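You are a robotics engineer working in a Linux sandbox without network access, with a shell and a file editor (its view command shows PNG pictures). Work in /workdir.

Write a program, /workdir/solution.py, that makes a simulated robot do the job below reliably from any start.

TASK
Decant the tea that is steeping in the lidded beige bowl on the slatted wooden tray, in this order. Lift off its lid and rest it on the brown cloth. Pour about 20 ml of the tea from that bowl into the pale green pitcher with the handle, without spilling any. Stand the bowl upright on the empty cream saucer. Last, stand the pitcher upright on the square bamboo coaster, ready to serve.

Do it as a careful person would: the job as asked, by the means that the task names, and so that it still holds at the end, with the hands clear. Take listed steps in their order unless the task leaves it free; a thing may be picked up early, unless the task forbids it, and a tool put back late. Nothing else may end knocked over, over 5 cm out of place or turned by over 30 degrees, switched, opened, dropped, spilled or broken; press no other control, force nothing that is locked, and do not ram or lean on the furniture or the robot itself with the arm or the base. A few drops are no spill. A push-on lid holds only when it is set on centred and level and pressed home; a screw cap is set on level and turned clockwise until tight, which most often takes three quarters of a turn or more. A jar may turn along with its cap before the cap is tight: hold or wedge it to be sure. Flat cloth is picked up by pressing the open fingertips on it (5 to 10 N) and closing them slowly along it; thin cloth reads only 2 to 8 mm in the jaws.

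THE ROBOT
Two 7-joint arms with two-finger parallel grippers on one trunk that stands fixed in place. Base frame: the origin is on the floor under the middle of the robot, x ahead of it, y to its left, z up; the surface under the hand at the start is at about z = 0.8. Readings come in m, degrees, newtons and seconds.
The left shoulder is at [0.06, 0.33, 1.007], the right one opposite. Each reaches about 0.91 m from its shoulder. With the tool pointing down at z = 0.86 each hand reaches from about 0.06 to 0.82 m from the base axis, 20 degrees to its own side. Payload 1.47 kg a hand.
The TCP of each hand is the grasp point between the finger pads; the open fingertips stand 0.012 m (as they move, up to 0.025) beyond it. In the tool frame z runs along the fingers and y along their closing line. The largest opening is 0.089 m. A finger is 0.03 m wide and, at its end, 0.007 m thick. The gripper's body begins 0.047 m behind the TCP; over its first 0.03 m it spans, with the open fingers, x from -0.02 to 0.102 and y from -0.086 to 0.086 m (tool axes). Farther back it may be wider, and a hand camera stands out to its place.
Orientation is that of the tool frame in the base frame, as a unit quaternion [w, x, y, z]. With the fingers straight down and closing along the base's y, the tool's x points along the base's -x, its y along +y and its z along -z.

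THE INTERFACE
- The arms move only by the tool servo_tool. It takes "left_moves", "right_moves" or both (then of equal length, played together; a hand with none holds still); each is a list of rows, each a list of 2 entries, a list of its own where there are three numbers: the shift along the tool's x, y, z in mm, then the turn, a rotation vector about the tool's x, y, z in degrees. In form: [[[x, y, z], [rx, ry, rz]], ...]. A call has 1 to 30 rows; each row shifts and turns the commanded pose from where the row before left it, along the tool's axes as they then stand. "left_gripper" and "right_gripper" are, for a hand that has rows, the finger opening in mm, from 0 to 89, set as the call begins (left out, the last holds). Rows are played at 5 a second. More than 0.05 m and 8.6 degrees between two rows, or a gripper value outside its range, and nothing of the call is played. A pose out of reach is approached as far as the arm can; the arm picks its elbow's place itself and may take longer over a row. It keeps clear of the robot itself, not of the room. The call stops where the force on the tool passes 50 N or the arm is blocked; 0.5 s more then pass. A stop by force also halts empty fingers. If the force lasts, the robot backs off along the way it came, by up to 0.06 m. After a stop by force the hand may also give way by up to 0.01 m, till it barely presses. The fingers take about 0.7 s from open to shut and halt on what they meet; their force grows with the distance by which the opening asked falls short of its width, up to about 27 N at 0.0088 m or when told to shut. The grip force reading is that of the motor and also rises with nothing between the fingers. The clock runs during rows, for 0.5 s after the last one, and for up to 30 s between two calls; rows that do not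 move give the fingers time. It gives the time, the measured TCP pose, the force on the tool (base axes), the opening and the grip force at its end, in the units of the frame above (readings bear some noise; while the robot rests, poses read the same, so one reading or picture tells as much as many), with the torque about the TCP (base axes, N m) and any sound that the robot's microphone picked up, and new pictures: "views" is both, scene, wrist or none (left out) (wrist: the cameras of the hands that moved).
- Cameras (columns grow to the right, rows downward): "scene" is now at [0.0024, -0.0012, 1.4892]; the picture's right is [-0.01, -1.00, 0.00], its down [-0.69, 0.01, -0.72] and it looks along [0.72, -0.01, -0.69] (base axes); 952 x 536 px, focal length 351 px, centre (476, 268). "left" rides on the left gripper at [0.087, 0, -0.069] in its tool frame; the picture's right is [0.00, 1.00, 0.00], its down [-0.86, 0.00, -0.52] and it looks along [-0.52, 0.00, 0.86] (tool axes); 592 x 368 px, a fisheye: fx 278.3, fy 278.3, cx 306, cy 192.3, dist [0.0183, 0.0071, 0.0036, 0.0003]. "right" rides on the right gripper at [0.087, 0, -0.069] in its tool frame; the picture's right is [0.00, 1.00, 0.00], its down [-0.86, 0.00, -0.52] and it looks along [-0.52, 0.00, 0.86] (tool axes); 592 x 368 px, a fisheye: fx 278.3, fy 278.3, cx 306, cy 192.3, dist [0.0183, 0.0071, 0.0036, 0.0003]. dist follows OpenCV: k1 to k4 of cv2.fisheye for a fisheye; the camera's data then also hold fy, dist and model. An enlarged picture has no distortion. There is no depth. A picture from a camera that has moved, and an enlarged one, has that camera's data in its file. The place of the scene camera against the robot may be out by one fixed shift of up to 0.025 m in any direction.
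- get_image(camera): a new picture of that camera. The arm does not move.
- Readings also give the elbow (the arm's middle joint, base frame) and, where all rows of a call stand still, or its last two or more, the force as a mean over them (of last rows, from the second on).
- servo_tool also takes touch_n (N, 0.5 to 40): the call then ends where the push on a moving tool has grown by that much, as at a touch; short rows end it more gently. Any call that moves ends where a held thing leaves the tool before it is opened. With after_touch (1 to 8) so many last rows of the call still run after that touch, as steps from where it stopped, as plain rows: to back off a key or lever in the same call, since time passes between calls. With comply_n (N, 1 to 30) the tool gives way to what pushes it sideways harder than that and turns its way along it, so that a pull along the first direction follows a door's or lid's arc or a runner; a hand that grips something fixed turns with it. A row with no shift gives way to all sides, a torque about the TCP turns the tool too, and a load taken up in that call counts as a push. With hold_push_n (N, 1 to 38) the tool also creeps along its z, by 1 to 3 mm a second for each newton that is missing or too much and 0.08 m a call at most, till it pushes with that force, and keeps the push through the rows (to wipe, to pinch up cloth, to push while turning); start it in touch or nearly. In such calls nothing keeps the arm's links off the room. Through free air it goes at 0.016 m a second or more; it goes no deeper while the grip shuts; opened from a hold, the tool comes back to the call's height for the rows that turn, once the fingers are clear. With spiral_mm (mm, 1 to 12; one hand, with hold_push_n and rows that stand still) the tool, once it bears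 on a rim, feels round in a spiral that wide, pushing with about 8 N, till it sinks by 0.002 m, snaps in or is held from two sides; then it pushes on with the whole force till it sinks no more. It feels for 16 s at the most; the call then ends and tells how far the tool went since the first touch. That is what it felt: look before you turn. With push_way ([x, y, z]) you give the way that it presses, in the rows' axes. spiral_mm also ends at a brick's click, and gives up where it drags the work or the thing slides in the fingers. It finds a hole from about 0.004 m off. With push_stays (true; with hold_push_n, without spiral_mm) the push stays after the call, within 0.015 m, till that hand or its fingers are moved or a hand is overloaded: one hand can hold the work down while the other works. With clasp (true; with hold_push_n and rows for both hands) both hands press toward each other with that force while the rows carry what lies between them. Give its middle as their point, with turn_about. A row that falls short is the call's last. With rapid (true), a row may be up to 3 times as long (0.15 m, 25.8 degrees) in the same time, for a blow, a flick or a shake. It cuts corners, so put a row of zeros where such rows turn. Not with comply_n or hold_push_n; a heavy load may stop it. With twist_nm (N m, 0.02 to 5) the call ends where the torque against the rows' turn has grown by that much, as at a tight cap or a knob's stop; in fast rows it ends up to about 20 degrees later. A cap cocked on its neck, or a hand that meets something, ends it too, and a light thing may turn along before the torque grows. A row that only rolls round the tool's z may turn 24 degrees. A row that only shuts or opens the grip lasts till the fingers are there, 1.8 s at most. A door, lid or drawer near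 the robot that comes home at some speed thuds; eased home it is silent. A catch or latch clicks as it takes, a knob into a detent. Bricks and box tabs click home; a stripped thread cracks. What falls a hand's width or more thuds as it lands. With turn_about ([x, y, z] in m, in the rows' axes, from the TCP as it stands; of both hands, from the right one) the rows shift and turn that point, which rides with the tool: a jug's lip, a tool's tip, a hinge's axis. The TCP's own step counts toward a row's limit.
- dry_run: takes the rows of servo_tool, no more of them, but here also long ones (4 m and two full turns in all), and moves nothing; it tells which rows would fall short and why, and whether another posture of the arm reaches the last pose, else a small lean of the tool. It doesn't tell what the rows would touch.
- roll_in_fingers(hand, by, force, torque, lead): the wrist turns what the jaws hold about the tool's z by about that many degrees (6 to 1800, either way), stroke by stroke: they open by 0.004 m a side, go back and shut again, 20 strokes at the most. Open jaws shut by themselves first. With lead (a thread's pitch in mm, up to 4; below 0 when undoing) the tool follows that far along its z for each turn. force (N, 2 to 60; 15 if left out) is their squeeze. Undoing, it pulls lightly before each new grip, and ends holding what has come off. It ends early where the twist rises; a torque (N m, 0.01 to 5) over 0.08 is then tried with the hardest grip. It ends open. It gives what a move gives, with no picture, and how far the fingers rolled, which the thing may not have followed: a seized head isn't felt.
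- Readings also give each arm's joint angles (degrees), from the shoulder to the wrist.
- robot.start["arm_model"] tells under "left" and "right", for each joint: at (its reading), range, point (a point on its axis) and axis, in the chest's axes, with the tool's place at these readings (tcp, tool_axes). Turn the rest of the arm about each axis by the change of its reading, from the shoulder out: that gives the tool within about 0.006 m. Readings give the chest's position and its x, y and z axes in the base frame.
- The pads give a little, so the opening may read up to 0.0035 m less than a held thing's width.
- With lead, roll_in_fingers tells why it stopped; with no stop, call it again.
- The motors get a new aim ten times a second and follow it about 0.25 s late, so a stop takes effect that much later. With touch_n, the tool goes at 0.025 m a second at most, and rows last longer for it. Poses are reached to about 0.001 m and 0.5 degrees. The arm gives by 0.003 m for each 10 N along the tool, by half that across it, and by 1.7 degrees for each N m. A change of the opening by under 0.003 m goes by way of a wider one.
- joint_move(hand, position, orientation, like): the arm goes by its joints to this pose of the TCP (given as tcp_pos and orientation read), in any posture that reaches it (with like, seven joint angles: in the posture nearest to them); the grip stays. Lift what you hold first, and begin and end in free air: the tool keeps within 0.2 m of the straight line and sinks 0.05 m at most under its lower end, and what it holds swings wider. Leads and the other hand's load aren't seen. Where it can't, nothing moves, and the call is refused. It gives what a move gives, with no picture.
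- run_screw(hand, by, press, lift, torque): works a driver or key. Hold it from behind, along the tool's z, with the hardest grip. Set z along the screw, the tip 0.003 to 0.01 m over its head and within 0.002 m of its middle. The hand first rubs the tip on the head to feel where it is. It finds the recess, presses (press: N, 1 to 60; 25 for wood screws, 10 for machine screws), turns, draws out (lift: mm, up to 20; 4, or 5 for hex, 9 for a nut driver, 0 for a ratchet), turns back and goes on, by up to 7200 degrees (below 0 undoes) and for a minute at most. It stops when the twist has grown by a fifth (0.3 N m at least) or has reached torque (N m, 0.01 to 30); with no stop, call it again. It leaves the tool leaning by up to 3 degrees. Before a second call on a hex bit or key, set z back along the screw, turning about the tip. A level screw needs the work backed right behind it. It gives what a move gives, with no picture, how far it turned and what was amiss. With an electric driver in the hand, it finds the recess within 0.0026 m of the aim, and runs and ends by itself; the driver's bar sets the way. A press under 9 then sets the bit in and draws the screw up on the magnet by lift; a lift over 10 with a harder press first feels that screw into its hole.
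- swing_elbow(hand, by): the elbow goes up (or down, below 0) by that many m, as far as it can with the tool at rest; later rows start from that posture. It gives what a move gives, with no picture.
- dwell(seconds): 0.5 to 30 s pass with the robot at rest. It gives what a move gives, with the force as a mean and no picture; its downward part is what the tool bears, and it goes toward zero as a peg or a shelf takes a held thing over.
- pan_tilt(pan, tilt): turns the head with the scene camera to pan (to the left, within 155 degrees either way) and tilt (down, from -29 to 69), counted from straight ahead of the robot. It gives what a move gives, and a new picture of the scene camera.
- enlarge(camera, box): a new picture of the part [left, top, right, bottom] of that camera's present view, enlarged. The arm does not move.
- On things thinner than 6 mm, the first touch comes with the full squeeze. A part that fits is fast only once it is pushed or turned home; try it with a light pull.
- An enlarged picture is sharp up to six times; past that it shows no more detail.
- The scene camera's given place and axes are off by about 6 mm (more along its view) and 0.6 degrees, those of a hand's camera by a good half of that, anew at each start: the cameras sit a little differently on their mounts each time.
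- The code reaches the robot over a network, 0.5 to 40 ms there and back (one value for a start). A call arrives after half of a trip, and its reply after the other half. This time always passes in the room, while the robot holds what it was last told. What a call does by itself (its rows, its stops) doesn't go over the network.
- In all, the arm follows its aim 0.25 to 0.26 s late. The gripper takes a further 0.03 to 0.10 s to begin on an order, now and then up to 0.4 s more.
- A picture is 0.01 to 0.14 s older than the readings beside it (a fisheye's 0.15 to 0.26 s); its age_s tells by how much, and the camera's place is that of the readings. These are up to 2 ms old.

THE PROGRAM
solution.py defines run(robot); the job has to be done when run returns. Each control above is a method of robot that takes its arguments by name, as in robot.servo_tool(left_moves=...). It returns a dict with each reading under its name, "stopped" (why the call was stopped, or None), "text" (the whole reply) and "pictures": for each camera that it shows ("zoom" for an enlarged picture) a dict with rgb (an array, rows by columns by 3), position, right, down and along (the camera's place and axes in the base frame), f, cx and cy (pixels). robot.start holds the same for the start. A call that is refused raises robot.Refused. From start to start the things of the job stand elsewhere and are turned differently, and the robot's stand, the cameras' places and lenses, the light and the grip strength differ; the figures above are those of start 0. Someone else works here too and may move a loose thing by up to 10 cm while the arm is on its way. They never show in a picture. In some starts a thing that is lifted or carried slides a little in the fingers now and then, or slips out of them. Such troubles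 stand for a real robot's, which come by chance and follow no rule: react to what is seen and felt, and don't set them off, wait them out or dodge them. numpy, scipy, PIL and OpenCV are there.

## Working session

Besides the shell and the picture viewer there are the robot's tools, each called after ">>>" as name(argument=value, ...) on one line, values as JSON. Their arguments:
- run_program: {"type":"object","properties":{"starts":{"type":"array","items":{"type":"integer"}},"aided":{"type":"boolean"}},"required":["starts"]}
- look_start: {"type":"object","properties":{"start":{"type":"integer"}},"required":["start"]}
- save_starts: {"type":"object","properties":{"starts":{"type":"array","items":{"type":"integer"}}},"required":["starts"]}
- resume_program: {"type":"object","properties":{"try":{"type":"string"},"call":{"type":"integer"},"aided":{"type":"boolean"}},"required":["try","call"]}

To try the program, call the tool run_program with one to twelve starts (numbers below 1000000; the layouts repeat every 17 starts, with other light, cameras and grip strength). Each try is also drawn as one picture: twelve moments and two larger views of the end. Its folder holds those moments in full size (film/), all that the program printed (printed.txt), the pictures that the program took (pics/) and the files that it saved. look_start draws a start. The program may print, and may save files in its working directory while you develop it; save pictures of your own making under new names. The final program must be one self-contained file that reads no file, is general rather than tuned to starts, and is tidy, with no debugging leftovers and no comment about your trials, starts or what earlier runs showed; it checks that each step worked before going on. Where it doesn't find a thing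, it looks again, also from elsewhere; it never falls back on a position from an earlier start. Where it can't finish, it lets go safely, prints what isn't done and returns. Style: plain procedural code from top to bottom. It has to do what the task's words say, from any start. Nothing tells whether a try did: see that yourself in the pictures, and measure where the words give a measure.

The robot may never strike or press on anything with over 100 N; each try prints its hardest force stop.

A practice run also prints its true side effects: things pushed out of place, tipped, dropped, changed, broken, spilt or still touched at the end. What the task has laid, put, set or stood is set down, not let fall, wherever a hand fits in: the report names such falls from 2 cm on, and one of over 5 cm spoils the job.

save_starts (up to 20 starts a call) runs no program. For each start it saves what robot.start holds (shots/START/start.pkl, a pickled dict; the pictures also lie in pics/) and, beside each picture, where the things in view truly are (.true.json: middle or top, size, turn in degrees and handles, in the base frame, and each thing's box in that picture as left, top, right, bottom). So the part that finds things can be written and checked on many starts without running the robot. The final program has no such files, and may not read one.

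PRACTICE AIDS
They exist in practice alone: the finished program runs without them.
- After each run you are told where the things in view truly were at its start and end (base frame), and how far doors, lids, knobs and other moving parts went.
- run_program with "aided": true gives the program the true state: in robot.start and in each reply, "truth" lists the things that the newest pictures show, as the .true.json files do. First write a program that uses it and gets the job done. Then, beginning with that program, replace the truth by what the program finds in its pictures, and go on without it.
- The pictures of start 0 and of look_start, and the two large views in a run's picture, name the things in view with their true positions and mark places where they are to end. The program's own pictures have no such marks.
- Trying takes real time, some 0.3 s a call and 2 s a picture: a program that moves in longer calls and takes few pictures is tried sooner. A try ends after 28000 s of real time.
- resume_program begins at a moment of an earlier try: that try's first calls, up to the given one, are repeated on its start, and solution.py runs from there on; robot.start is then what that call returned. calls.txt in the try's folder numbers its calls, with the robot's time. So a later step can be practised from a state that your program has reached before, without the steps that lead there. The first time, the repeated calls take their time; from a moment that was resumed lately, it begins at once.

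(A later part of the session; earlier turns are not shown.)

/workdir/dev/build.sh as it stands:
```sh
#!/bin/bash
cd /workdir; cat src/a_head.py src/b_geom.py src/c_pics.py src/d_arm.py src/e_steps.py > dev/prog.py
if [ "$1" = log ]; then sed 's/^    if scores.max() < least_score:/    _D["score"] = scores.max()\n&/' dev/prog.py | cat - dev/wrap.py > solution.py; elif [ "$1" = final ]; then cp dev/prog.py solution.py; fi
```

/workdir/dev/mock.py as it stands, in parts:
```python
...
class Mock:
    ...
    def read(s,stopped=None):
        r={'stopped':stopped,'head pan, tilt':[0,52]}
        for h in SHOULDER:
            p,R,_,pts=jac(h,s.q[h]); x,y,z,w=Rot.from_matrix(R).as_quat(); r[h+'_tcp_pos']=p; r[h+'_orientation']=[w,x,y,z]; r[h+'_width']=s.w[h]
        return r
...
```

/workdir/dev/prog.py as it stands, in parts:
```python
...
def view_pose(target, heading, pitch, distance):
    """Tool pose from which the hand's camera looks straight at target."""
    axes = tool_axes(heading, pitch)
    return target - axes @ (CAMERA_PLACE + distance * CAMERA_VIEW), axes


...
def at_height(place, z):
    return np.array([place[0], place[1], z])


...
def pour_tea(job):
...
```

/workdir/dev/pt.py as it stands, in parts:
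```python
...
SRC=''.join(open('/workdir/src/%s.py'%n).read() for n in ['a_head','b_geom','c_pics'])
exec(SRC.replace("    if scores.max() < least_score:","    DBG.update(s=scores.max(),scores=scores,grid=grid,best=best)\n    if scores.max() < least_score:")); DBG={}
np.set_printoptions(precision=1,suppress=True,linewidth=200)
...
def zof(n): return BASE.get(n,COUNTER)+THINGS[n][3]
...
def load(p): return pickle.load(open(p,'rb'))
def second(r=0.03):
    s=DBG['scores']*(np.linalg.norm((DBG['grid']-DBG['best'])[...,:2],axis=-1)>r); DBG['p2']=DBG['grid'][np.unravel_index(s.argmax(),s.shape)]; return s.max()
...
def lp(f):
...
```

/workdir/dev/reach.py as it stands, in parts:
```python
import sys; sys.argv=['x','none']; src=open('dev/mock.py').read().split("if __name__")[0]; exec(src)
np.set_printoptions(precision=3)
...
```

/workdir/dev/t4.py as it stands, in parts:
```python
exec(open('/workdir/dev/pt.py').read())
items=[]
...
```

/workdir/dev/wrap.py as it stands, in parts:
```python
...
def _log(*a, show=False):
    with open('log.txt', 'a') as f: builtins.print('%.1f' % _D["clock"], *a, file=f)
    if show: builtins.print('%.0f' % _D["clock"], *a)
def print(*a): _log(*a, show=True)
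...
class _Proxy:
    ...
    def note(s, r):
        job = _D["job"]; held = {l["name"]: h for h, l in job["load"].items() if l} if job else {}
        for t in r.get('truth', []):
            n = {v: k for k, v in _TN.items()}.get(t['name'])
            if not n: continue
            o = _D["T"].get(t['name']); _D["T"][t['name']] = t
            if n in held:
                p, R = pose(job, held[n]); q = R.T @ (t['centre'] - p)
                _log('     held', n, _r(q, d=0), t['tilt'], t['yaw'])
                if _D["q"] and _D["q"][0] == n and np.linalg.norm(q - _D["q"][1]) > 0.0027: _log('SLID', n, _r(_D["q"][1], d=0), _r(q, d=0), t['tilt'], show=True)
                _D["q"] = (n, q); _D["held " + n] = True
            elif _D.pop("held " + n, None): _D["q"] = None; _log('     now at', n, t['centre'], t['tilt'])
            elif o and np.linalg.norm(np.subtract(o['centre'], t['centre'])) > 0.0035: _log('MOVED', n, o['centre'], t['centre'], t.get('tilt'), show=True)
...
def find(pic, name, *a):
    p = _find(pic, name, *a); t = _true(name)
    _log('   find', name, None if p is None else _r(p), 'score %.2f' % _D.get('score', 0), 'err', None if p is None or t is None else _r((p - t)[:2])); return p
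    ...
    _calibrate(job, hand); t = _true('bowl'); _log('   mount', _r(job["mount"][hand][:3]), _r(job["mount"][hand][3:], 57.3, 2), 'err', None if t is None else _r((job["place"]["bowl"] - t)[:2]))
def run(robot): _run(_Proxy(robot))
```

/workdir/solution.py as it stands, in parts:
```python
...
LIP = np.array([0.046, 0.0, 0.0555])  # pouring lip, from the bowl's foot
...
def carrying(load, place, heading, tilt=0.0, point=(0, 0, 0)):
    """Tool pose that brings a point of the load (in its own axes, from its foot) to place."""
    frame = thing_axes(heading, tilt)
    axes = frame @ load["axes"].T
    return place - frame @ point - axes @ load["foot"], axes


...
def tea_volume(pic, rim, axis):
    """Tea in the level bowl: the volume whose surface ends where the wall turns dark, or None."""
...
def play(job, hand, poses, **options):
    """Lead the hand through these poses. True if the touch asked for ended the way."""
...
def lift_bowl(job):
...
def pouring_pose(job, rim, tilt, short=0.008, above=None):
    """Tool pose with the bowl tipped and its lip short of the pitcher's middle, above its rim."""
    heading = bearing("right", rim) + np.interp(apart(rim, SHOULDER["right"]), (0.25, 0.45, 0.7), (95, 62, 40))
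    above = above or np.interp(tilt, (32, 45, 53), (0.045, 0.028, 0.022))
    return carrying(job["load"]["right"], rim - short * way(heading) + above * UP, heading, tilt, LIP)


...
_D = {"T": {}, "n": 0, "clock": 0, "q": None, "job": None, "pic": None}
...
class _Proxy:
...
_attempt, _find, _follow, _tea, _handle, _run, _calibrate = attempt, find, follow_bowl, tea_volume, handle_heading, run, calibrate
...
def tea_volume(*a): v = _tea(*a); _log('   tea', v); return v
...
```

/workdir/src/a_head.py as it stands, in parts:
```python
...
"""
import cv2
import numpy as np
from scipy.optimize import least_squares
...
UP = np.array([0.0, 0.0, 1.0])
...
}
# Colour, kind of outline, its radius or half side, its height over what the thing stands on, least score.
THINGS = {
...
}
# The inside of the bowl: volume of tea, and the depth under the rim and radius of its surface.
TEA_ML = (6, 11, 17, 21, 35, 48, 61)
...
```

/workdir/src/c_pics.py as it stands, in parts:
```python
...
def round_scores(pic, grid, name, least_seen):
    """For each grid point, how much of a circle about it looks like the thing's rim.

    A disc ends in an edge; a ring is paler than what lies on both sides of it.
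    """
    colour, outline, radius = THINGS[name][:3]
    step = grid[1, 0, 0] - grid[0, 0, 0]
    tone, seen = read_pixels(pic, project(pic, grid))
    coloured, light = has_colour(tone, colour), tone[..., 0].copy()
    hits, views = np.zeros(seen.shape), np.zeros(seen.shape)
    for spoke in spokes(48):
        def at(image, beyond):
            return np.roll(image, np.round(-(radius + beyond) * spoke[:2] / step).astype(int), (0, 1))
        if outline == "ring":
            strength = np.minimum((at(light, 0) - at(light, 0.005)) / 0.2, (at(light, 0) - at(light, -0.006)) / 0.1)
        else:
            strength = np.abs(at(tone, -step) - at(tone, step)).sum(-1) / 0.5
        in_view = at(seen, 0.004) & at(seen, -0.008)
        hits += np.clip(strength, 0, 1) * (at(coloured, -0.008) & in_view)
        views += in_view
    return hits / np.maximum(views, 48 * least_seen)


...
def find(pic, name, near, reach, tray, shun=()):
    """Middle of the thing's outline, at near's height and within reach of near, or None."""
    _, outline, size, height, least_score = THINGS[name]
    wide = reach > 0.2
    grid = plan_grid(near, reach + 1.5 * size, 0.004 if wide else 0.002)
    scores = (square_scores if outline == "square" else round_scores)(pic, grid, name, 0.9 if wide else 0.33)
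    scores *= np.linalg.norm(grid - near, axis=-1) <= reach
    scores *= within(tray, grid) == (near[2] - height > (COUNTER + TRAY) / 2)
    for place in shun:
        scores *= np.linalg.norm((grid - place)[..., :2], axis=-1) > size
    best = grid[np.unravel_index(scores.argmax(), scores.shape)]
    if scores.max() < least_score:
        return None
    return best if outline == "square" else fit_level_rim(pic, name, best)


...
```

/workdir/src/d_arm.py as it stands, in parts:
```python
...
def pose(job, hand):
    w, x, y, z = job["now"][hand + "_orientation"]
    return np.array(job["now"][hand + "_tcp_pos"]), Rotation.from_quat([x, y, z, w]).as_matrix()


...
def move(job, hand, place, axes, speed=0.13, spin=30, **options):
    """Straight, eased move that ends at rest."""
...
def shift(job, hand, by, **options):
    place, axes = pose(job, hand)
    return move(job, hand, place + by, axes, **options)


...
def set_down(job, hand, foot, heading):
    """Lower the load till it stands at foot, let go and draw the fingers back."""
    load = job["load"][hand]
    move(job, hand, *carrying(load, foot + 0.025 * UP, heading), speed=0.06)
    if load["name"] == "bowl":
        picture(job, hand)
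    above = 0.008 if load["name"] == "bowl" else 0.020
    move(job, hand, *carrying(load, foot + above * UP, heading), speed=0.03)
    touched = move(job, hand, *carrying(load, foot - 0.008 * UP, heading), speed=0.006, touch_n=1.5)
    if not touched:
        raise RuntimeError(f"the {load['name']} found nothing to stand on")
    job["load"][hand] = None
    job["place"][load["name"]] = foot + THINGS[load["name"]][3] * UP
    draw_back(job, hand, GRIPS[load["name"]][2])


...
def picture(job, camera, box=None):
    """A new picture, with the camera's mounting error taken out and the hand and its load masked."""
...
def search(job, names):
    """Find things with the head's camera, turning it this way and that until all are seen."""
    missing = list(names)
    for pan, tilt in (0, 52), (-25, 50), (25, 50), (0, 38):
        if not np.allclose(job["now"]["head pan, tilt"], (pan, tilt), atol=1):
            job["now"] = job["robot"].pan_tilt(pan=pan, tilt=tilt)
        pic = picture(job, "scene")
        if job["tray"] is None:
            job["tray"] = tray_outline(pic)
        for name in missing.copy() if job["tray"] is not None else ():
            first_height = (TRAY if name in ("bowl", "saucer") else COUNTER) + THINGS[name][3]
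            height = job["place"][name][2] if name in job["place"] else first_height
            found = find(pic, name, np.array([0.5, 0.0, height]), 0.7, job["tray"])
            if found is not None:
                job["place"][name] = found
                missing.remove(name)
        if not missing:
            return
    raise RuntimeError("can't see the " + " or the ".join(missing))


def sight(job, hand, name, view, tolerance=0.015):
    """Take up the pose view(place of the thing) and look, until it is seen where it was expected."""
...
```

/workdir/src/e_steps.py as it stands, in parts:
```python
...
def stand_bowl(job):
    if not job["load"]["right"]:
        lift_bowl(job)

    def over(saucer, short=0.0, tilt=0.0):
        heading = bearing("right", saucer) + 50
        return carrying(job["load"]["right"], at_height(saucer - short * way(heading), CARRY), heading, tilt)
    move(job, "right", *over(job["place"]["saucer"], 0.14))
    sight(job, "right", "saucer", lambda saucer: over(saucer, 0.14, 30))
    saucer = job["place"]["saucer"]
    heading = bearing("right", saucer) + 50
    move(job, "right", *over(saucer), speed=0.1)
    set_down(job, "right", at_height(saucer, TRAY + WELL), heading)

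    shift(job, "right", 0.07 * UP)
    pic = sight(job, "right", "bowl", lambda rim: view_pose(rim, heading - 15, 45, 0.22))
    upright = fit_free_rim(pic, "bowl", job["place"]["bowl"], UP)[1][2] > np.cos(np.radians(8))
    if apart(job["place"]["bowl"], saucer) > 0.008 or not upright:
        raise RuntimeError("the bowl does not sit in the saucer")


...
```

View /workdir/dev/m.png

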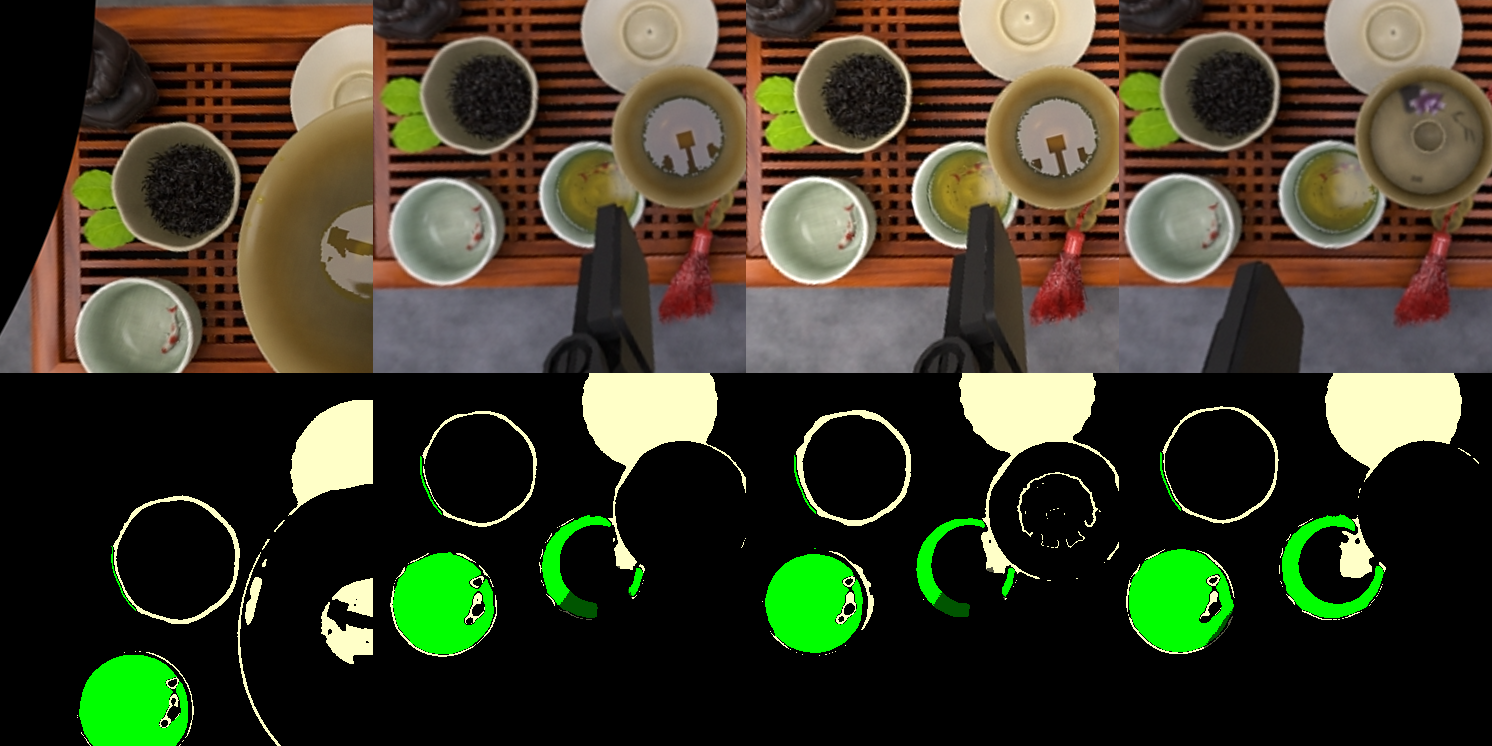

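```bash
cd /workdir; python3 - <<'E'
import re
def sub(f,a,b,n=1):
    s=open(f).read(); assert s.count(a)>=1,(f,a); open(f,'w').write(s.replace(a,b))
f='src/a_head.py'
sub(f,'import cv2\n','from collections import namedtuple\n\nimport cv2\n')
s=open(f).read(); i=s.index('# Colour, kind of outline'); j=s.index('# The inside of the bowl')
s=s[:i]+'''# size is a radius or half a side; height is that of the outline over what the thing stands on;
# insets are the distances inside a round outline at which the colour has to show.
Thing = namedtuple("Thing", "colour outline size height insets least_score")
THINGS = {
    "bowl": Thing("beige", "disc", 0.0460, 0.0555, (0.008,), 0.72),
    "saucer": Thing("cream", "disc", 0.0515, 0.0130, (0.008, 0.018), 0.45),
    "lid": Thing("beige", "disc", 0.0370, 0.0025, (0.008,), 0.40),
    "cup": Thing("green", "disc", 0.0370, 0.0320, (0.005,), 0.40),
    "pitcher": Thing("green", "ring", 0.0360, 0.0730, (0.008,), 0.50),
    "coaster": Thing("bamboo", "square", 0.0425, 0.0070, (), 0.56),
    "cloth": Thing("brown", "square", 0.0820, 0.0040, (), 0.56),
}
'''+s[j:]
open(f,'w').write(s)
for f in ['src/c_pics.py','src/d_arm.py','src/e_steps.py','dev/pt.py','dev/mock.py']:
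    s=open(f).read()
    s=re.sub(r'(THINGS\[(?:[^\[\]]|\[[^\]]*\])*\])\[3\]',r'\1.height',s)
    s=re.sub(r'(THINGS\[(?:[^\[\]]|\[[^\]]*\])*\])\[2\]',r'\1.size',s)
    open(f,'w').write(s)
f='src/c_pics.py'
sub(f,'''        in_view = at(seen, 0.004) & at(seen, -0.008)
        hits += np.clip(strength, 0, 1) * (at(coloured, -0.008) & in_view)
''','''        in_view = at(seen, 0.004) & at(seen, -max(THINGS[name].insets))
        hits += np.clip(strength, 0, 1) * in_view * np.all([at(coloured, -d) for d in THINGS[name].insets], axis=0)
''')
sub(f,'_, outline, size, height, least_score = THINGS[name]','_, outline, size, height, _, least_score = THINGS[name]')
f='src/e_steps.py'
sub(f,'''            job["place"][name] = found
    fingers''','''    fingers''')
sub(f,'''    shift(job, "right", 0.07 * UP)
    pic = sight(job, "right", "bowl", lambda rim: view_pose(rim, heading - 15, 45, 0.22))
''','''    pic = sight(job, "right", "bowl", lambda rim: view_pose(rim, heading, 20, 0.16))
''')
f='dev/wrap.py'
sub(f,"p, R = pose(job, held[n]);","p, R = pose({'now': r if 'right_tcp_pos' in r else job['now']}, held[n]);")
sub(f,"def run(robot): _run","""_measure = measure_tea
def measure_tea(job):
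    v = _measure(job)
    if WEIGH:
        w = [job['robot'].dwell(seconds=30)['right_mean force'][2] for _ in range(WEIGH)]
        _log('tea', v, 'weight', w, 'g %.1f' % (-np.mean(w) / 0.00981), show=True)
    return v
WEIGH = 0
def run(robot): _run""")
E
sed -i "s/^    if scores.max() < least_score:/&/" src/c_pics.py
cat > dev/t10.py <<'E'
exec(open('/workdir/dev/pt.py').read())
for f in ['017_start35/49_stand_bowl','017_start34/11_pour_tea','017_start35/11_pour_tea','017_start34/04_look_round','017_start35/04_look_round','017_start34/30_stand_bowl','017_start34/27_stand_bowl']:
    pic,z=lp('runs/'+f+'.pkl'); tray=z['job']['tray']; B=np.array([0.674,-0.177,0])
    for n in 'cup','saucer':
        q=find(pic,n,at_height(B,zof(n)),0.19,tray); print(f,n,None if q is None else q*1000,'%.2f %.2f'%(DBG['s'],second(0.04)),DBG['p2']*1000)
        if n=='cup':
            q=find(pic,n,at_height(B,zof(n)),0.19,tray,[DBG['best']]); print(f,n,None if q is None else q*1000,'%.2f %.2f'%(DBG['s'],second(0.04)),DBG['p2']*1000)
E
python3 dev/t10.py; cat dev/t4.py
```

```text
017_start35/49_stand_bowl cup [609.3  -6.  882. ] 0.94 0.14 [570. -21. 882.]
017_start35/49_stand_bowl cup None 0.16 0.14 [570. -21. 882.]
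017_start35/49_stand_bowl saucer [ 770.8 -153.7  863. ] 0.73 0.25 [ 754. -195.  863.]
017_start34/11_pour_tea cup [608.3  -8.2 882. ] 0.96 0.77 [ 634. -113.  882.]
017_start34/11_pour_tea cup [ 634.4 -112.1  882. ] 0.77 0.30 [602. -67. 882.]
017_start34/11_pour_tea saucer [ 755.1 -151.4  863. ] 0.82 0.23 [ 748. -113.  863.]
017_start35/11_pour_tea cup [609.2  -7.1 882. ] 0.97 0.77 [ 634. -113.  882.]
017_start35/11_pour_tea cup [ 634.2 -112.7  882. ] 0.77 0.23 [604. -67. 882.]
017_start35/11_pour_tea saucer [ 766.3 -155.2  863. ] 0.99 0.21 [ 750. -119.  863.]
017_start34/04_look_round cup [612.3  -1.5 882. ] 0.96 0.83 [ 634. -109.  882.]
017_start34/04_look_round cup [ 633.7 -108.   882. ] 0.83 0.38 [584. -79. 882.]
017_start34/04_look_round saucer [ 755.2 -150.4  863. ] 0.83 0.23 [ 752. -111.  863.]
017_start35/04_look_round cup [611.6  -4.2 882. ] 0.93 0.79 [ 636. -115.  882.]
017_start35/04_look_round cup [ 633.9 -111.7  882. ] 0.79 0.39 [600. -67. 882.]
017_start35/04_look_round saucer [ 769.4 -156.8  863. ] 0.97 0.29 [ 696. -175.  863.]
017_start34/30_stand_bowl cup [ 635.5 -114.5  882. ] 0.73 0.39 [624. -59. 882.]
017_start34/30_stand_bowl cup None 0.39 0.29 [586. -85. 882.]
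017_start34/30_stand_bowl saucer None 0.06 0.06 [652. -35. 863.]
017_start34/27_stand_bowl cup [607.6  -9.4 882. ] 0.93 0.71 [ 634. -115.  882.]
017_start34/27_stand_bowl cup [ 633.3 -113.8  882. ] 0.71 0.25 [620. -65. 882.]
017_start34/27_stand_bowl saucer [ 754.1 -152.   863. ] 0.93 0.23 [ 784. -175.  863.]
exec(open('/workdir/dev/pt.py').read())
items=[]
for d in sorted(glob.glob('shots/*'),key=lambda s:int(s[6:])):
    T={}
    for c in ['scene','left','right']:
        for t in json.load(open(f'{d}/pics/000_{c}.true.json'))['things']: T[t['name']]=t
    items.append((d,load(d+'/start.pkl')['pictures']['scene'],T))
for f in glob.glob('runs/*/01_scene.pkl'): r=load(f); items.append((f[5:16],r,r['truth']))
for d,raw,T in items:
    t0=time.time(); pic=prepare(raw,np.eye(3)); pic['tone']-=counter_grey(pic); tray=tray_outline(pic); o=''
    if tray is None: print(d,'no tray'); continue
    for n in sys.argv[1:]:
        p=find(pic,n,np.array([0.5,0,zof(n)]),0.7,tray); p=DBG['best'] if p is None else p
        o+=' | %s %4.0f %4.0f %.2f/%.2f'%(n[:4],*(p-true(T,n))[:2]*1000,DBG['s'],second(0.08))+(' (%.2f %.2f)'%tuple(DBG['p2'][:2]) if second(0.08)>0.55 else '')
    print('%-11s'%d,o)
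```

```bash
cd /workdir; python3 dev/t4.py saucer | awk '{print $1,$(NF-2),$(NF-1),$NF}' | tr '\n' ';'; sed -i 's/0.0320, (0.005,), 0.40)/0.0320, (0.005,), 0.50)/' src/a_head.py; grep -n "THINGS" src/*.py | grep -v "^src/a_" | cut -c1-170
```

```text
shots/0 2 14 0.62/0.08;shots/1 -17 9 0.69/0.11;shots/2 -32 11 0.65/0.05;shots/3 -14 21 0.62/0.08;shots/4 -12 4 0.62/0.05;shots/5 -15 13 0.60/0.05;shots/6 -26 23 0.71/0.09;shots/7 -6 6 0.62/0.07;shots/8 -25 1 0.65/0.06;shots/9 10 10 0.62/0.06;shots/10 -22 8 0.65/0.05;shots/11 -38 -9 0.65/0.05;shots/12 -38 6 0.58/0.03;shots/13 13 3 0.62/0.08;shots/14 -17 4 0.67/0.06;shots/15 -15 -0 0.65/0.06;shots/16 -10 -23 0.60/0.05;shots/100 4 -11 0.60/0.06;shots/101 -22 21 0.58/0.05;shots/102 -12 -10 0.62/0.07;shots/103 -31 -13 0.67/0.07;shots/104 -5 -4 0.65/0.06;shots/105 -40 5 0.62/0.06;shots/106 -16 21 0.65/0.07;shots/107 -24 16 0.62/0.06;shots/108 -4 8 0.73/0.11;shots/109 -17 1 0.58/0.06;shots/110 -25 -1 0.65/0.06;shots/111 -20 -11 0.60/0.06;shots/112 -34 8 0.69/0.05;shots/113 -10 -18 0.65/0.06;shots/114 -18 8 0.62/0.08;shots/115 -6 0 0.60/0.09;shots/116 -3 19 0.56/0.07;shots/117 -44 15 0.62/0.08;shots/118 -13 -6 0.65/0.06;shots/119 -31 -1 0.62/0.07;010_start18 -19 14 0.67/0.05;010_start26 1 -6 0.62/0.07;009_start5/ -16 12 0.60/0.06;010_start33 -36 9 0.62/0.06;010_start23 -46 7 0.67/0.04;src/c_pics.py:96:    colour, outline, radius = THINGS[name][:3]
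src/c_pics.py:108:        in_view = at(seen, 0.004) & at(seen, -max(THINGS[name].insets))
src/c_pics.py:109:        hits += np.clip(strength, 0, 1) * in_view * np.all([at(coloured, -d) for d in THINGS[name].insets], axis=0)
src/c_pics.py:116:    colour, _, half = THINGS[name][:3]
src/c_pics.py:135:    colour, outline, radius = THINGS[name][:3]
src/c_pics.py:187:    _, outline, size, height, _, least_score = THINGS[name]
src/d_arm.py:90:        job["place"][load["name"]] = at_height(foot, (TRAY if on_tray else COUNTER) + THINGS[load["name"]].height)
src/d_arm.py:119:    job["place"][load["name"]] = foot + THINGS[load["name"]].height * UP
src/d_arm.py:161:        radius, height = THINGS[load["name"]][2:4]
src/d_arm.py:199:            first_height = (TRAY if name in ("bowl", "saucer") else COUNTER) + THINGS[name].height
src/e_steps.py:63:        found = find(pic, name, at_height(foot, TRAY + THINGS[name].height), 0.16, job["tray"],
src/e_steps.py:66:            neighbours.append((found, THINGS[name].size + 0.001))
src/e_steps.py:188:    take(job, hand, "pitcher", rim - THINGS["pitcher"].height * UP, heading, rim - 0.013 * UP, axes)
```

```bash
cd /workdir; python3 - <<'E'
def sub(f,a,b,n=1):
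    s=open(f).read(); assert s.count(a)>=1,(f,a); open(f,'w').write(s.replace(a,b))
sub('src/a_head.py','(0.008, 0.018), 0.45)','(0.008, 0.018), 0.40)')
sub('src/d_arm.py','''        picture(job, hand)
    above = 0.008 if load["name"] == "bowl" else 0.020
    move(job, hand, *carrying(load, foot + above * UP, heading), speed=0.03)
    touched = move(job, hand, *carrying(load, foot - 0.008 * UP, heading), speed=0.006, touch_n=1.5)
    if not touched:
''','''        picture(job, hand)
        move(job, hand, *carrying(load, foot + 0.018 * UP, heading), speed=0.03)
    if not move(job, hand, *carrying(load, foot - 0.008 * UP, heading), speed=0.007, touch_n=1.5):
''')
E
dev/build.sh log; sed -i 's/^WEIGH = 0/WEIGH = 6/' solution.py
```

```text
(no output)
```

>>> run_program(starts=[40], aided=true)

```text
start 40: the program ran to its end; ended at 772 s after 145 calls; force stops 0; side effects: none; picture: runs/018_start40/film.png
truly, at the start (base frame, m): gaiwan lid middle [0.674, -0.077, 0.909], turned -90.0 degrees; tea cloth middle [0.563, 0.382, 0.803]; gaiwan bowl middle [0.674, -0.077, 0.878], turned -90.0 degrees; tea pitcher middle [0.267, -0.052, 0.837], turned -176.0 degrees; gaiwan saucer middle [0.78, -0.053, 0.857], turned -6.0 degrees; bamboo coaster middle [0.272, -0.198, 0.804], turned -58.0 degrees; fifth tassel lock tip middle [0.538, -0.091, 0.84], turned to 0.0 degrees (shut -80.0, open 80.0); third tassel lock tip middle [0.536, -0.076, 0.842], turned to 0.1 degrees (shut -80.0, open 80.0); fourth tassel lock tip middle [0.539, -0.084, 0.842], turned to 0.0 degrees (shut -80.0, open 80.0); second tassel lock tip middle [0.537, -0.069, 0.843], turned to 0.1 degrees (shut -80.0, open 80.0); fifth tassel lock middle [0.568, -0.091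, 0.857], turned to -0.1 degrees (shut -80.0, open 80.0); fourth tassel lock middle [0.568, -0.087, 0.858], turned to -0.1 degrees (shut -80.0, open 80.0); third tassel lock middle [0.568, -0.082, 0.858], turned to -0.1 degrees (shut -80.0, open 80.0); first tassel lock tip middle [0.535, -0.061, 0.841], turned to 1.1 degrees (shut -80.0, open 80.0); first tassel lock middle [0.569, -0.073, 0.857], turned to -0.1 degrees (shut -80.0, open 80.0); tassel middle [0.595, -0.089, 0.858], turned to 0.0 degrees (shut -70.0, open 70.0)
truly, at the end (base frame, m): gaiwan lid middle [0.566, 0.388, 0.816], turned -84.0 degrees; tea cloth middle [0.563, 0.382, 0.803]; gaiwan bowl middle [0.784, -0.057, 0.882], turned -96.0 degrees; tea pitcher middle [0.264, -0.187, 0.841], turned 129.0 degrees; gaiwan saucer middle [0.782, -0.055, 0.857], turned -7.0 degrees; bamboo coaster middle [0.272, -0.198, 0.804], turned -58.0 degrees; yellow paper sheet middle [0.585, -0.42, 0.8]; burgundy satin cord middle [0.592, -0.428, 0.802]
truly, parts that move: fifth tassel lock tip turns from -80 (shut) to 80 (open) degrees: 0 at the start, 0 to 0 on the way, -0 at the end; third tassel lock tip turns from -80 (shut) to 80 (open) degrees: 0.1 at the start, 0.1 to 0.2 on the way, 0.2 at the end; fourth tassel lock tip turns from -80 (shut) to 80 (open) degrees: 0 at the start, 0 to 0 on the way, -0 at the end; second tassel lock tip turns from -80 (shut) to 80 (open) degrees: 0.1 at the start, 0.1 to 0.2 on the way, 0.2 at the end; fifth tassel lock turns from -80 (shut) to 80 (open) degrees: -0.1 at the start, -0.4 to -0.1 on the way, -0.4 at the end; fourth tassel lock turns from -80 (shut) to 80 (open) degrees: -0.1 at the start, -0.4 to -0.1 on the way, -0.4 at the end; third tassel lock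 turns from -80 (shut) to 80 (open) degrees: -0.1 at the start, -0.4 to -0.1 on the way, -0.4 at the end; first tassel lock tip turns from -80 (shut) to 80 (open) degrees: 1.1 at the start, 1.1 to 1.3 on the way, 1.3 at the end
294 tea 36.75 weight [-1.34, -1.37, -1.38, -1.35, -1.38, -1.34] g 138.6
500 tea 23.75 weight [-1.19, -1.22, -1.17, -1.18, -1.19, -1.2] g 121.5
706 tea 16.0 weight [-1.09, -1.08, -1.13, -1.13, -1.07, -1.1] g 112.1
706 Poured 21 ml.
772 The tea is decanted and ready to serve.
```

```bash
cd /workdir; cat > dev/t11.py <<'E'
exec(open('/workdir/dev/pt.py').read())
ims=[]
for f in ['012_start0/05_bowlheldz','012_start0/11_pouredz','014_start0/04_pouredz','015_start0/04_pouredz']:
    z=load('runs/'+f+'.pkl'); ims.append((f,z['rgb'])); print(f,z['rgb'].shape,z['f'],z['cx'],z['cy'],z.get('age_s'))
for f in sorted(glob.glob('runs/018_start40/*pour_tea.pkl')):
    z=load(f)
    if z.get('model')!='fisheye': ims.append((f[5:],cv2.imdecode(z['rgb'],1))); print(f,ims[-1][1].shape,z['f'],z['cx'],z['cy'],z['job']['load']['right']['foot'])
out=[]
for f,im in ims:
    im=cv2.resize(im,(380,int(380*im.shape[0]/im.shape[1])),interpolation=cv2.INTER_AREA)[:360]; im=np.pad(im,((0,360-im.shape[0]),(0,0),(0,0))); cv2.putText(im,f,(3,13),0,0.45,(255,255,0)); out.append(im)
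while len(out)%4: out.append(out[0]*0)
cv2.imwrite('dev/m.png',np.vstack([np.hstack(out[i:i+4]) for i in range(0,len(out),4)])[...,::-1])
E
python3 dev/t11.py; grep -E "follow|tea " runs/018_start40/log.txt | grep -v "pour_tea" | cut -c1-120
```

```text
012_start0/05_bowlheldz (592, 592, 3) 466.0 295.8 197.4 0.212
012_start0/11_pouredz (592, 592, 3) 466.0 295.8 197.4 0.23
014_start0/04_pouredz (592, 592, 3) 466.0 295.8 197.4 0.229
015_start0/04_pouredz (592, 592, 3) 466.0 295.8 197.4 0.239
runs/018_start40/23_pour_tea.pkl (592, 592, 3) 466.0 295.8 197.4 [-0. -0.  0.]
runs/018_start40/30_pour_tea.pkl (592, 592, 3) 466.0 295.8 197.4 [-0. -0.  0.]
runs/018_start40/36_pour_tea.pkl (592, 592, 3) 466.0 295.8 197.4 [-0. -0.  0.]
105.5    follow True [-21.2, -1.0, 26.2] tilt 0.7 side -0.8 err [-1.6, 1.9, -1.4]
110.7    follow True [-21.3, -1.0, 25.6] tilt 0.6 side -0.6 err [-2.1, 0.5, -1.3]
110.7    tea 36.75
294.2 tea 36.75 weight [-1.34, -1.37, -1.38, -1.35, -1.38, -1.34] g 138.6
296.5    follow True [-21.4, -1.0, 25.1] tilt 28.0 side -0.8 err [-1.9, -0.1, -1.5]
298.2    follow True [-21.4, -1.1, 24.6] tilt 25.9 side -0.9 err [-1.6, -0.9, -1.2]
300.6    follow True [-21.7, -0.9, 24.8] tilt 31.8 side -0.8 err [-1.7, -0.5, -1.7]
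303.7    follow True [-21.3, -1.2, 24.8] tilt 43.6 side -0.8 err [-2.0, -0.4, -1.2]
305.7    follow True [-21.0, -1.2, 24.8] tilt 48.9 side -0.8 err [-1.9, -0.4, -1.1]
309.7    follow True [-21.7, -1.2, 26.1] tilt 50.3 side -1.0 err [-1.3, -1.6, -2.3]
317.0    follow True [-22.0, -1.3, 24.8] tilt 1.5 side -0.8 err [-1.7, 0.0, -1.2]
317.0    tea 23.75
500.5 tea 23.75 weight [-1.19, -1.22, -1.17, -1.18, -1.19, -1.2] g 121.5
502.8    follow True [-21.5, -0.8, 23.9] tilt 27.5 side -1.1 err [-1.6, 0.1, -1.7]
505.2    follow True [-21.6, -1.0, 24.1] tilt 31.7 side -1.1 err [-1.8, -0.5, -1.1]
509.1    follow True [-21.3, -1.1, 23.8] tilt 47.0 side -0.9 err [-1.4, -0.4, -1.2]
511.2    follow True [-22.0, -1.4, 25.4] tilt 51.1 side -1.0 err [-1.1, -1.5, -2.8]
515.5    follow True [-21.9, -1.5, 25.7] tilt 56.1 side -0.9 err [-1.3, -1.8, -2.6]
522.5    follow True [-21.7, -1.2, 24.1] tilt 1.0 side -0.9 err [-2.6, -0.1, -1.2]
522.5    tea 16.0
706.0 tea 16.0 weight [-1.09, -1.08, -1.13, -1.13, -1.07, -1.1] g 112.1
712.4    follow True [-21.6, -1.2, 23.3] tilt 31.4 side -0.7 err [-1.0, 1.2, -2.0]
718.0    follow True [-21.7, -1.1, 23.0] tilt 0.5 side -0.6 err [-0.6, 2.0, -0.8]
771.8 The tea is decanted and ready to serve.
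```

View /workdir/dev/m.png

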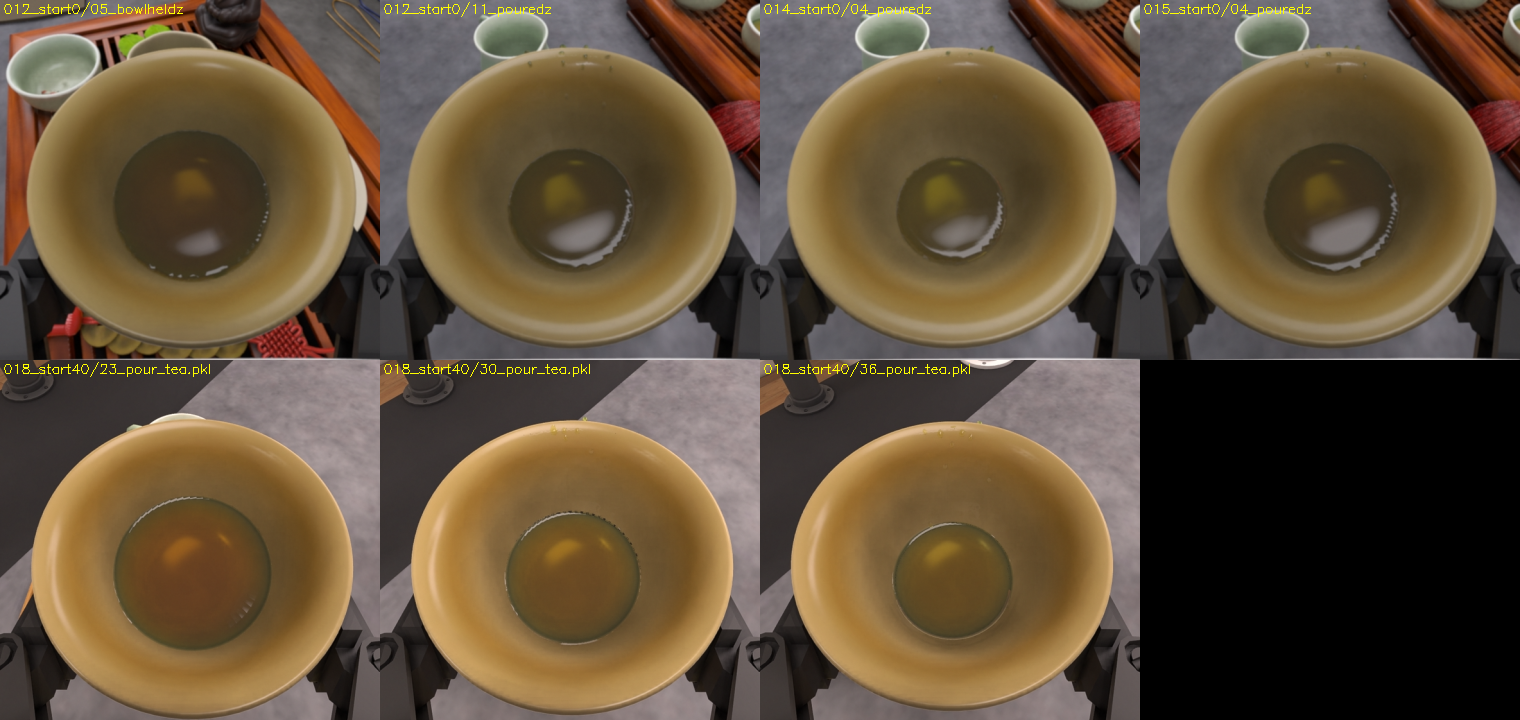

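```bash
cd /workdir; dev/build.sh log; sed -i 's/^WEIGH = 0/WEIGH = 8/' solution.py; cat >> solution.py <<'E'

def tip_bowl(job, steepest):
    rim = job["place"]["pitcher"]
    play(job, "right", [pouring_pose(job, rim, t) for t in np.linspace(32, steepest - 10, int((steepest - 42) / 2) + 2)[1:]])
    picture(job, "right")
    play(job, "right", [pouring_pose(job, rim, t) for t in [*np.linspace(steepest - 9, steepest, 10), *[steepest] * 14]])
    picture(job, "right")
    tilt = np.degrees(np.arccos(pose(job, "right")[1][2] @ job["load"]["right"]["axes"][:, 2]))
    play(job, "right", [pouring_pose(job, rim, t) for t in [*np.linspace(tilt, 32, int((tilt - 32) / 2.5) + 2)[1:], 32, 32, 32]])
    return tilt
def _m(job):
    try: return _measure(job)
    except RuntimeError: return None
_measure0 = _measure
def _measure(job):
    load = job["load"]["right"]; pic = picture(job, "right", [166, 100, 446, 368]); place, axes = pose(job, "right"); up = axes @ load["axes"][:, 2]
    return tea_volume(pic, place + axes @ load["foot"] + LIP[2] * up, up)
def pour_tea(job):
    def level_beside():
        move(job, "right", *pouring_pose(job, job["place"]["pitcher"], 0, 0.085, 0.12), spin=20)
        play(job, "right", [pose(job, "right")] * 4)
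        return measure_tea(job)
    lift_bowl(job); level_beside()
    for tilt in ((47, 54, 63, 88) if job["place"]["pitcher"][1] < 0.05 else (51, 58, 88)):
        sight(job, "right", "pitcher", lambda rim: pouring_pose(job, rim, 26, 0.085, 0.075))
        sight(job, "right", "pitcher", lambda rim: pouring_pose(job, rim, 32), 0.005)
        print('tilt', tip_bowl(job, tilt), _D["T"]['gaiwan bowl']['tilt']); level_beside()
    raise SystemExit
def run(robot):
    try: _run(_Proxy(robot))
    except SystemExit: pass
E
```

```text
(no output)
```

>>> run_program(starts=[34,35], aided=true)

```text
start 34: the program ran to its end; ended at 1393 s after 131 calls; force stops 0; side effects: gaiwan is still touched; picture: runs/019_start34/film.png
truly, at the start (base frame, m): gaiwan lid middle [0.674, -0.177, 0.909], turned -90.0 degrees; tea cloth middle [0.563, 0.282, 0.803]; gaiwan bowl middle [0.674, -0.177, 0.878], turned -90.0 degrees; tea pitcher middle [0.37, -0.004, 0.837], turned 112.0 degrees; gaiwan saucer middle [0.756, -0.153, 0.857], turned -90.0 degrees; bamboo coaster middle [0.407, -0.232, 0.804], turned 33.0 degrees; third tassel lock tip middle [0.536, -0.176, 0.842], turned to 0.1 degrees (shut -80.0, open 80.0); second tassel lock tip middle [0.537, -0.169, 0.843], turned to 0.1 degrees (shut -80.0, open 80.0); first tassel lock tip middle [0.535, -0.161, 0.841], turned to 1.1 degrees (shut -80.0, open 80.0); fourth tassel lock tip middle [0.538, -0.184, 0.842], turned to 0.0 degrees (shut -80.0, open 80.0); third tassel lock middle [0.568, -0.182, 0.858], turned to -0.1 degrees (shut -80.0, open 80.0); fifth tassel lock tip middle [0.538, -0.191, 0.84], turned to 0.0 degrees (shut -80.0, open 80.0); fifth tassel lock middle [0.568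, -0.191, 0.857], turned to -0.1 degrees (shut -80.0, open 80.0); first tassel lock middle [0.569, -0.173, 0.857], turned to -0.1 degrees (shut -80.0, open 80.0); tea cup middle [0.61, -0.005, 0.866], turned -90.0 degrees; tassel middle [0.595, -0.189, 0.858], turned to 0.0 degrees (shut -70.0, open 70.0)
truly, at the end (base frame, m): gaiwan lid middle [0.564, 0.284, 0.816], turned -52.0 degrees; tea cloth middle [0.563, 0.282, 0.803]; gaiwan bowl middle [0.416, -0.142, 0.967], turned -52.0 degrees; tea pitcher middle [0.37, -0.004, 0.837], turned 112.0 degrees; gaiwan saucer middle [0.756, -0.153, 0.857], turned -90.0 degrees; bamboo coaster middle [0.407, -0.232, 0.804], turned 33.0 degrees; first tassel lock tip middle [0.535, -0.161, 0.841], turned to 1.2 degrees (shut -80.0, open 80.0); third tassel lock tip middle [0.536, -0.176, 0.842], turned to 0.2 degrees (shut -80.0, open 80.0); second tassel lock tip middle [0.537, -0.169, 0.843], turned to 0.2 degrees (shut -80.0, open 80.0); fourth tassel lock tip middle [0.538, -0.184, 0.842], turned to -0.0 degrees (shut -80.0, open 80.0); fifth tassel lock tip middle [0.538, -0.191, 0.841], turned to -0.0 degrees (shut -80.0, open 80.0); third tassel lock middle [0.568, -0.182, 0.858], turned to -0.3 degrees (shut -80.0, open 80.0); second tassel lock middle [0.569, -0.178, 0.858], turned to -0.3 degrees (shut -80.0, open 80.0); first tassel lock middle [0.569, -0.173, 0.857], turned to -0.2 degrees (shut -80.0, open 80.0); tassel middle [0.595, -0.189, 0.858], turned to 0.1 degrees (shut -70.0, open 70.0); first charm coin middle [0.613, -0.195, 0.852], turned to -0.0 degrees (shut -25.0, open 25.0)
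truly, parts that move: third tassel lock tip turns from -80 (shut) to 80 (open) degrees: 0.1 at the start, 0.1 to 0.2 on the way, 0.2 at the end; second tassel lock tip turns from -80 (shut) to 80 (open) degrees: 0.1 at the start, 0.1 to 0.2 on the way, 0.2 at the end; first tassel lock tip turns from -80 (shut) to 80 (open) degrees: 1.1 at the start, 1.1 to 1.2 on the way, 1.2 at the end; fourth tassel lock tip turns from -80 (shut) to 80 (open) degrees: 0 at the start, 0 to 0 on the way, -0 at the end; third tassel lock turns from -80 (shut) to 80 (open) degrees: -0.1 at the start, -0.3 to -0.1 on the way, -0.3 at the end; fifth tassel lock tip turns from -80 (shut) to 80 (open) degrees: 0 at the start, 0 to 0 on the way, -0 at the end; fifth tassel lock turns from -80 (shut) to 80 (open) degrees: -0.1 at the start, -0.2 to -0.1 on the way, -0.2 at the end; first tassel lock turns from -80 (shut) to 80 (open) degrees: -0.1 at the start, -0.2 to -0.1 on the way, -0.2 at the end
329 tea 37.0 weight [-1.36, -1.37, -1.38, -1.4, -1.39, -1.35, -1.36, -1.41] g 140.4
343 tilt 47.310821219316324 32
592 tea 28.75 weight [-1.29, -1.23, -1.29, -1.24, -1.27, -1.29, -1.22, -1.28] g 128.8
607 tilt 53.82101722427492 32
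856 tea 20.5 weight [-1.15, -1.17, -1.18, -1.21, -1.19, -1.18, -1.19, -1.16] g 120.2
873 tilt 63.596407010044146 32
1122 tea None weight [-1.12, -1.07, -1.05, -1.04, -0.99, -1.04, -1.05, -1.04] g 107.0
1144 tilt 88.38738429567438 32
1392 tea None weight [-1.01, -1.03, -1.03, -1.03, -1.03, -1.06, -1.0, -1.04] g 104.9

start 35: the program ran to its end; ended at 1127 s after 111 calls; force stops 0; side effects: gaiwan is still touched; picture: runs/019_start35/film.png
truly, at the start (base frame, m): gaiwan lid middle [0.674, -0.177, 0.909], turned -90.0 degrees; tea cloth middle [0.563, 0.282, 0.803]; gaiwan bowl middle [0.674, -0.177, 0.878], turned -90.0 degrees; tea pitcher middle [0.406, 0.113, 0.837], turned 78.0 degrees; gaiwan saucer middle [0.768, -0.155, 0.857], turned -11.0 degrees; bamboo coaster middle [0.235, -0.218, 0.804], turned 5.0 degrees; tea cup middle [0.61, -0.005, 0.866], turned -90.0 degrees; filigree pendant middle [0.542, -0.526, 0.801], turned -52.0 degrees; yellow paper sheet middle [0.585, -0.52, 0.8]; green leaf middle [0.681, 0.027, 0.851], turned -90.0 degrees; burgundy satin cord middle [0.592, -0.528, 0.802]; first tassel lock tip middle [0.535, -0.161, 0.841], turned to 1.1 degrees (shut -80.0, open 80.0); second tassel lock tip middle [0.537, -0.169, 0.843], turned to 0.1 degrees (shut -80.0, open 80.0); tea cup middle [0.635, -0.112, 0.866], turned -90.0 degrees; third tassel lock tip middle [0.536, -0.176, 0.842], turned to 0.1 degrees (shut -80.0, open 80.0); first tassel lock middle [0.569, -0.173, 0.857], turned to -0.1 degrees (shut -80.0, open 80.0)
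truly, at the end (base frame, m): gaiwan lid middle [0.566, 0.282, 0.816], turned -54.0 degrees; tea cloth middle [0.563, 0.282, 0.803]; gaiwan bowl middle [0.439, -0.027, 0.966], turned -55.0 degrees; tea pitcher middle [0.406, 0.113, 0.837], turned 78.0 degrees; gaiwan saucer middle [0.768, -0.155, 0.857], turned -11.0 degrees; bamboo coaster middle [0.235, -0.218, 0.804], turned 5.0 degrees; first tassel lock tip middle [0.535, -0.161, 0.841], turned to 1.2 degrees (shut -80.0, open 80.0); tea cup middle [0.61, -0.005, 0.866], turned -90.0 degrees; second tassel lock tip middle [0.537, -0.169, 0.843], turned to 0.2 degrees (shut -80.0, open 80.0); third tassel lock tip middle [0.536, -0.176, 0.842], turned to 0.2 degrees (shut -80.0, open 80.0); fourth tassel lock tip middle [0.538, -0.184, 0.842], turned to -0.0 degrees (shut -80.0, open 80.0); first tassel lock middle [0.569, -0.173, 0.857], turned to -0.2 degrees (shut -80.0, open 80.0); second tassel lock middle [0.569, -0.178, 0.858], turned to -0.2 degrees (shut -80.0, open 80.0); fifth tassel lock tip middle [0.538, -0.191, 0.84], turned to -0.0 degrees (shut -80.0, open 80.0); third tassel lock middle [0.568, -0.182, 0.858], turned to -0.2 degrees (shut -80.0, open 80.0); fourth tassel lock middle [0.568, -0.187, 0.858], turned to -0.2 degrees (shut -80.0, open 80.0)
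truly, parts that move: first tassel lock tip turns from -80 (shut) to 80 (open) degrees: 1.1 at the start, 1.1 to 1.2 on the way, 1.2 at the end; second tassel lock tip turns from -80 (shut) to 80 (open) degrees: 0.1 at the start, 0.1 to 0.2 on the way, 0.2 at the end; third tassel lock tip turns from -80 (shut) to 80 (open) degrees: 0.1 at the start, 0.1 to 0.2 on the way, 0.2 at the end; first tassel lock turns from -80 (shut) to 80 (open) degrees: -0.1 at the start, -0.2 to -0.1 on the way, -0.2 at the end; tea scale tare button slides from 0 (shut) to 2 (open) mm: -0 at the start, -0 to -0 on the way, -0 at the end; fifth tassel lock turns from -80 (shut) to 80 (open) degrees: -0.1 at the start, -0.1 to -0.1 on the way, -0.1 at the end; fourth tassel lock turns from -80 (shut) to 80 (open) degrees: -0.1 at the start, -0.2 to -0.1 on the way, -0.2 at the end; third tassel lock turns from -80 (shut) to 80 (open) degrees: -0.1 at the start, -0.2 to -0.1 on the way, -0.2 at the end
328 tea 37.0 weight [-1.37, -1.37, -1.39, -1.4, -1.39, -1.41, -1.34, -1.42] g 141.3
342 tilt 51.06760736683095 33
591 tea 23.0 weight [-1.19, -1.21, -1.18, -1.13, -1.22, -1.19, -1.12, -1.18] g 120.0
607 tilt 57.66557231792216 33
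856 tea 13.75 weight [-1.14, -1.08, -1.1, -1.1, -1.1, -1.08, -1.08, -1.15] g 112.5
878 tilt 88.1095834741117 32
1126 tea None weight [-1.03, -1.08, -1.03, -1.01, -0.99, -1.04, -0.96, -1.0] g 103.7
```

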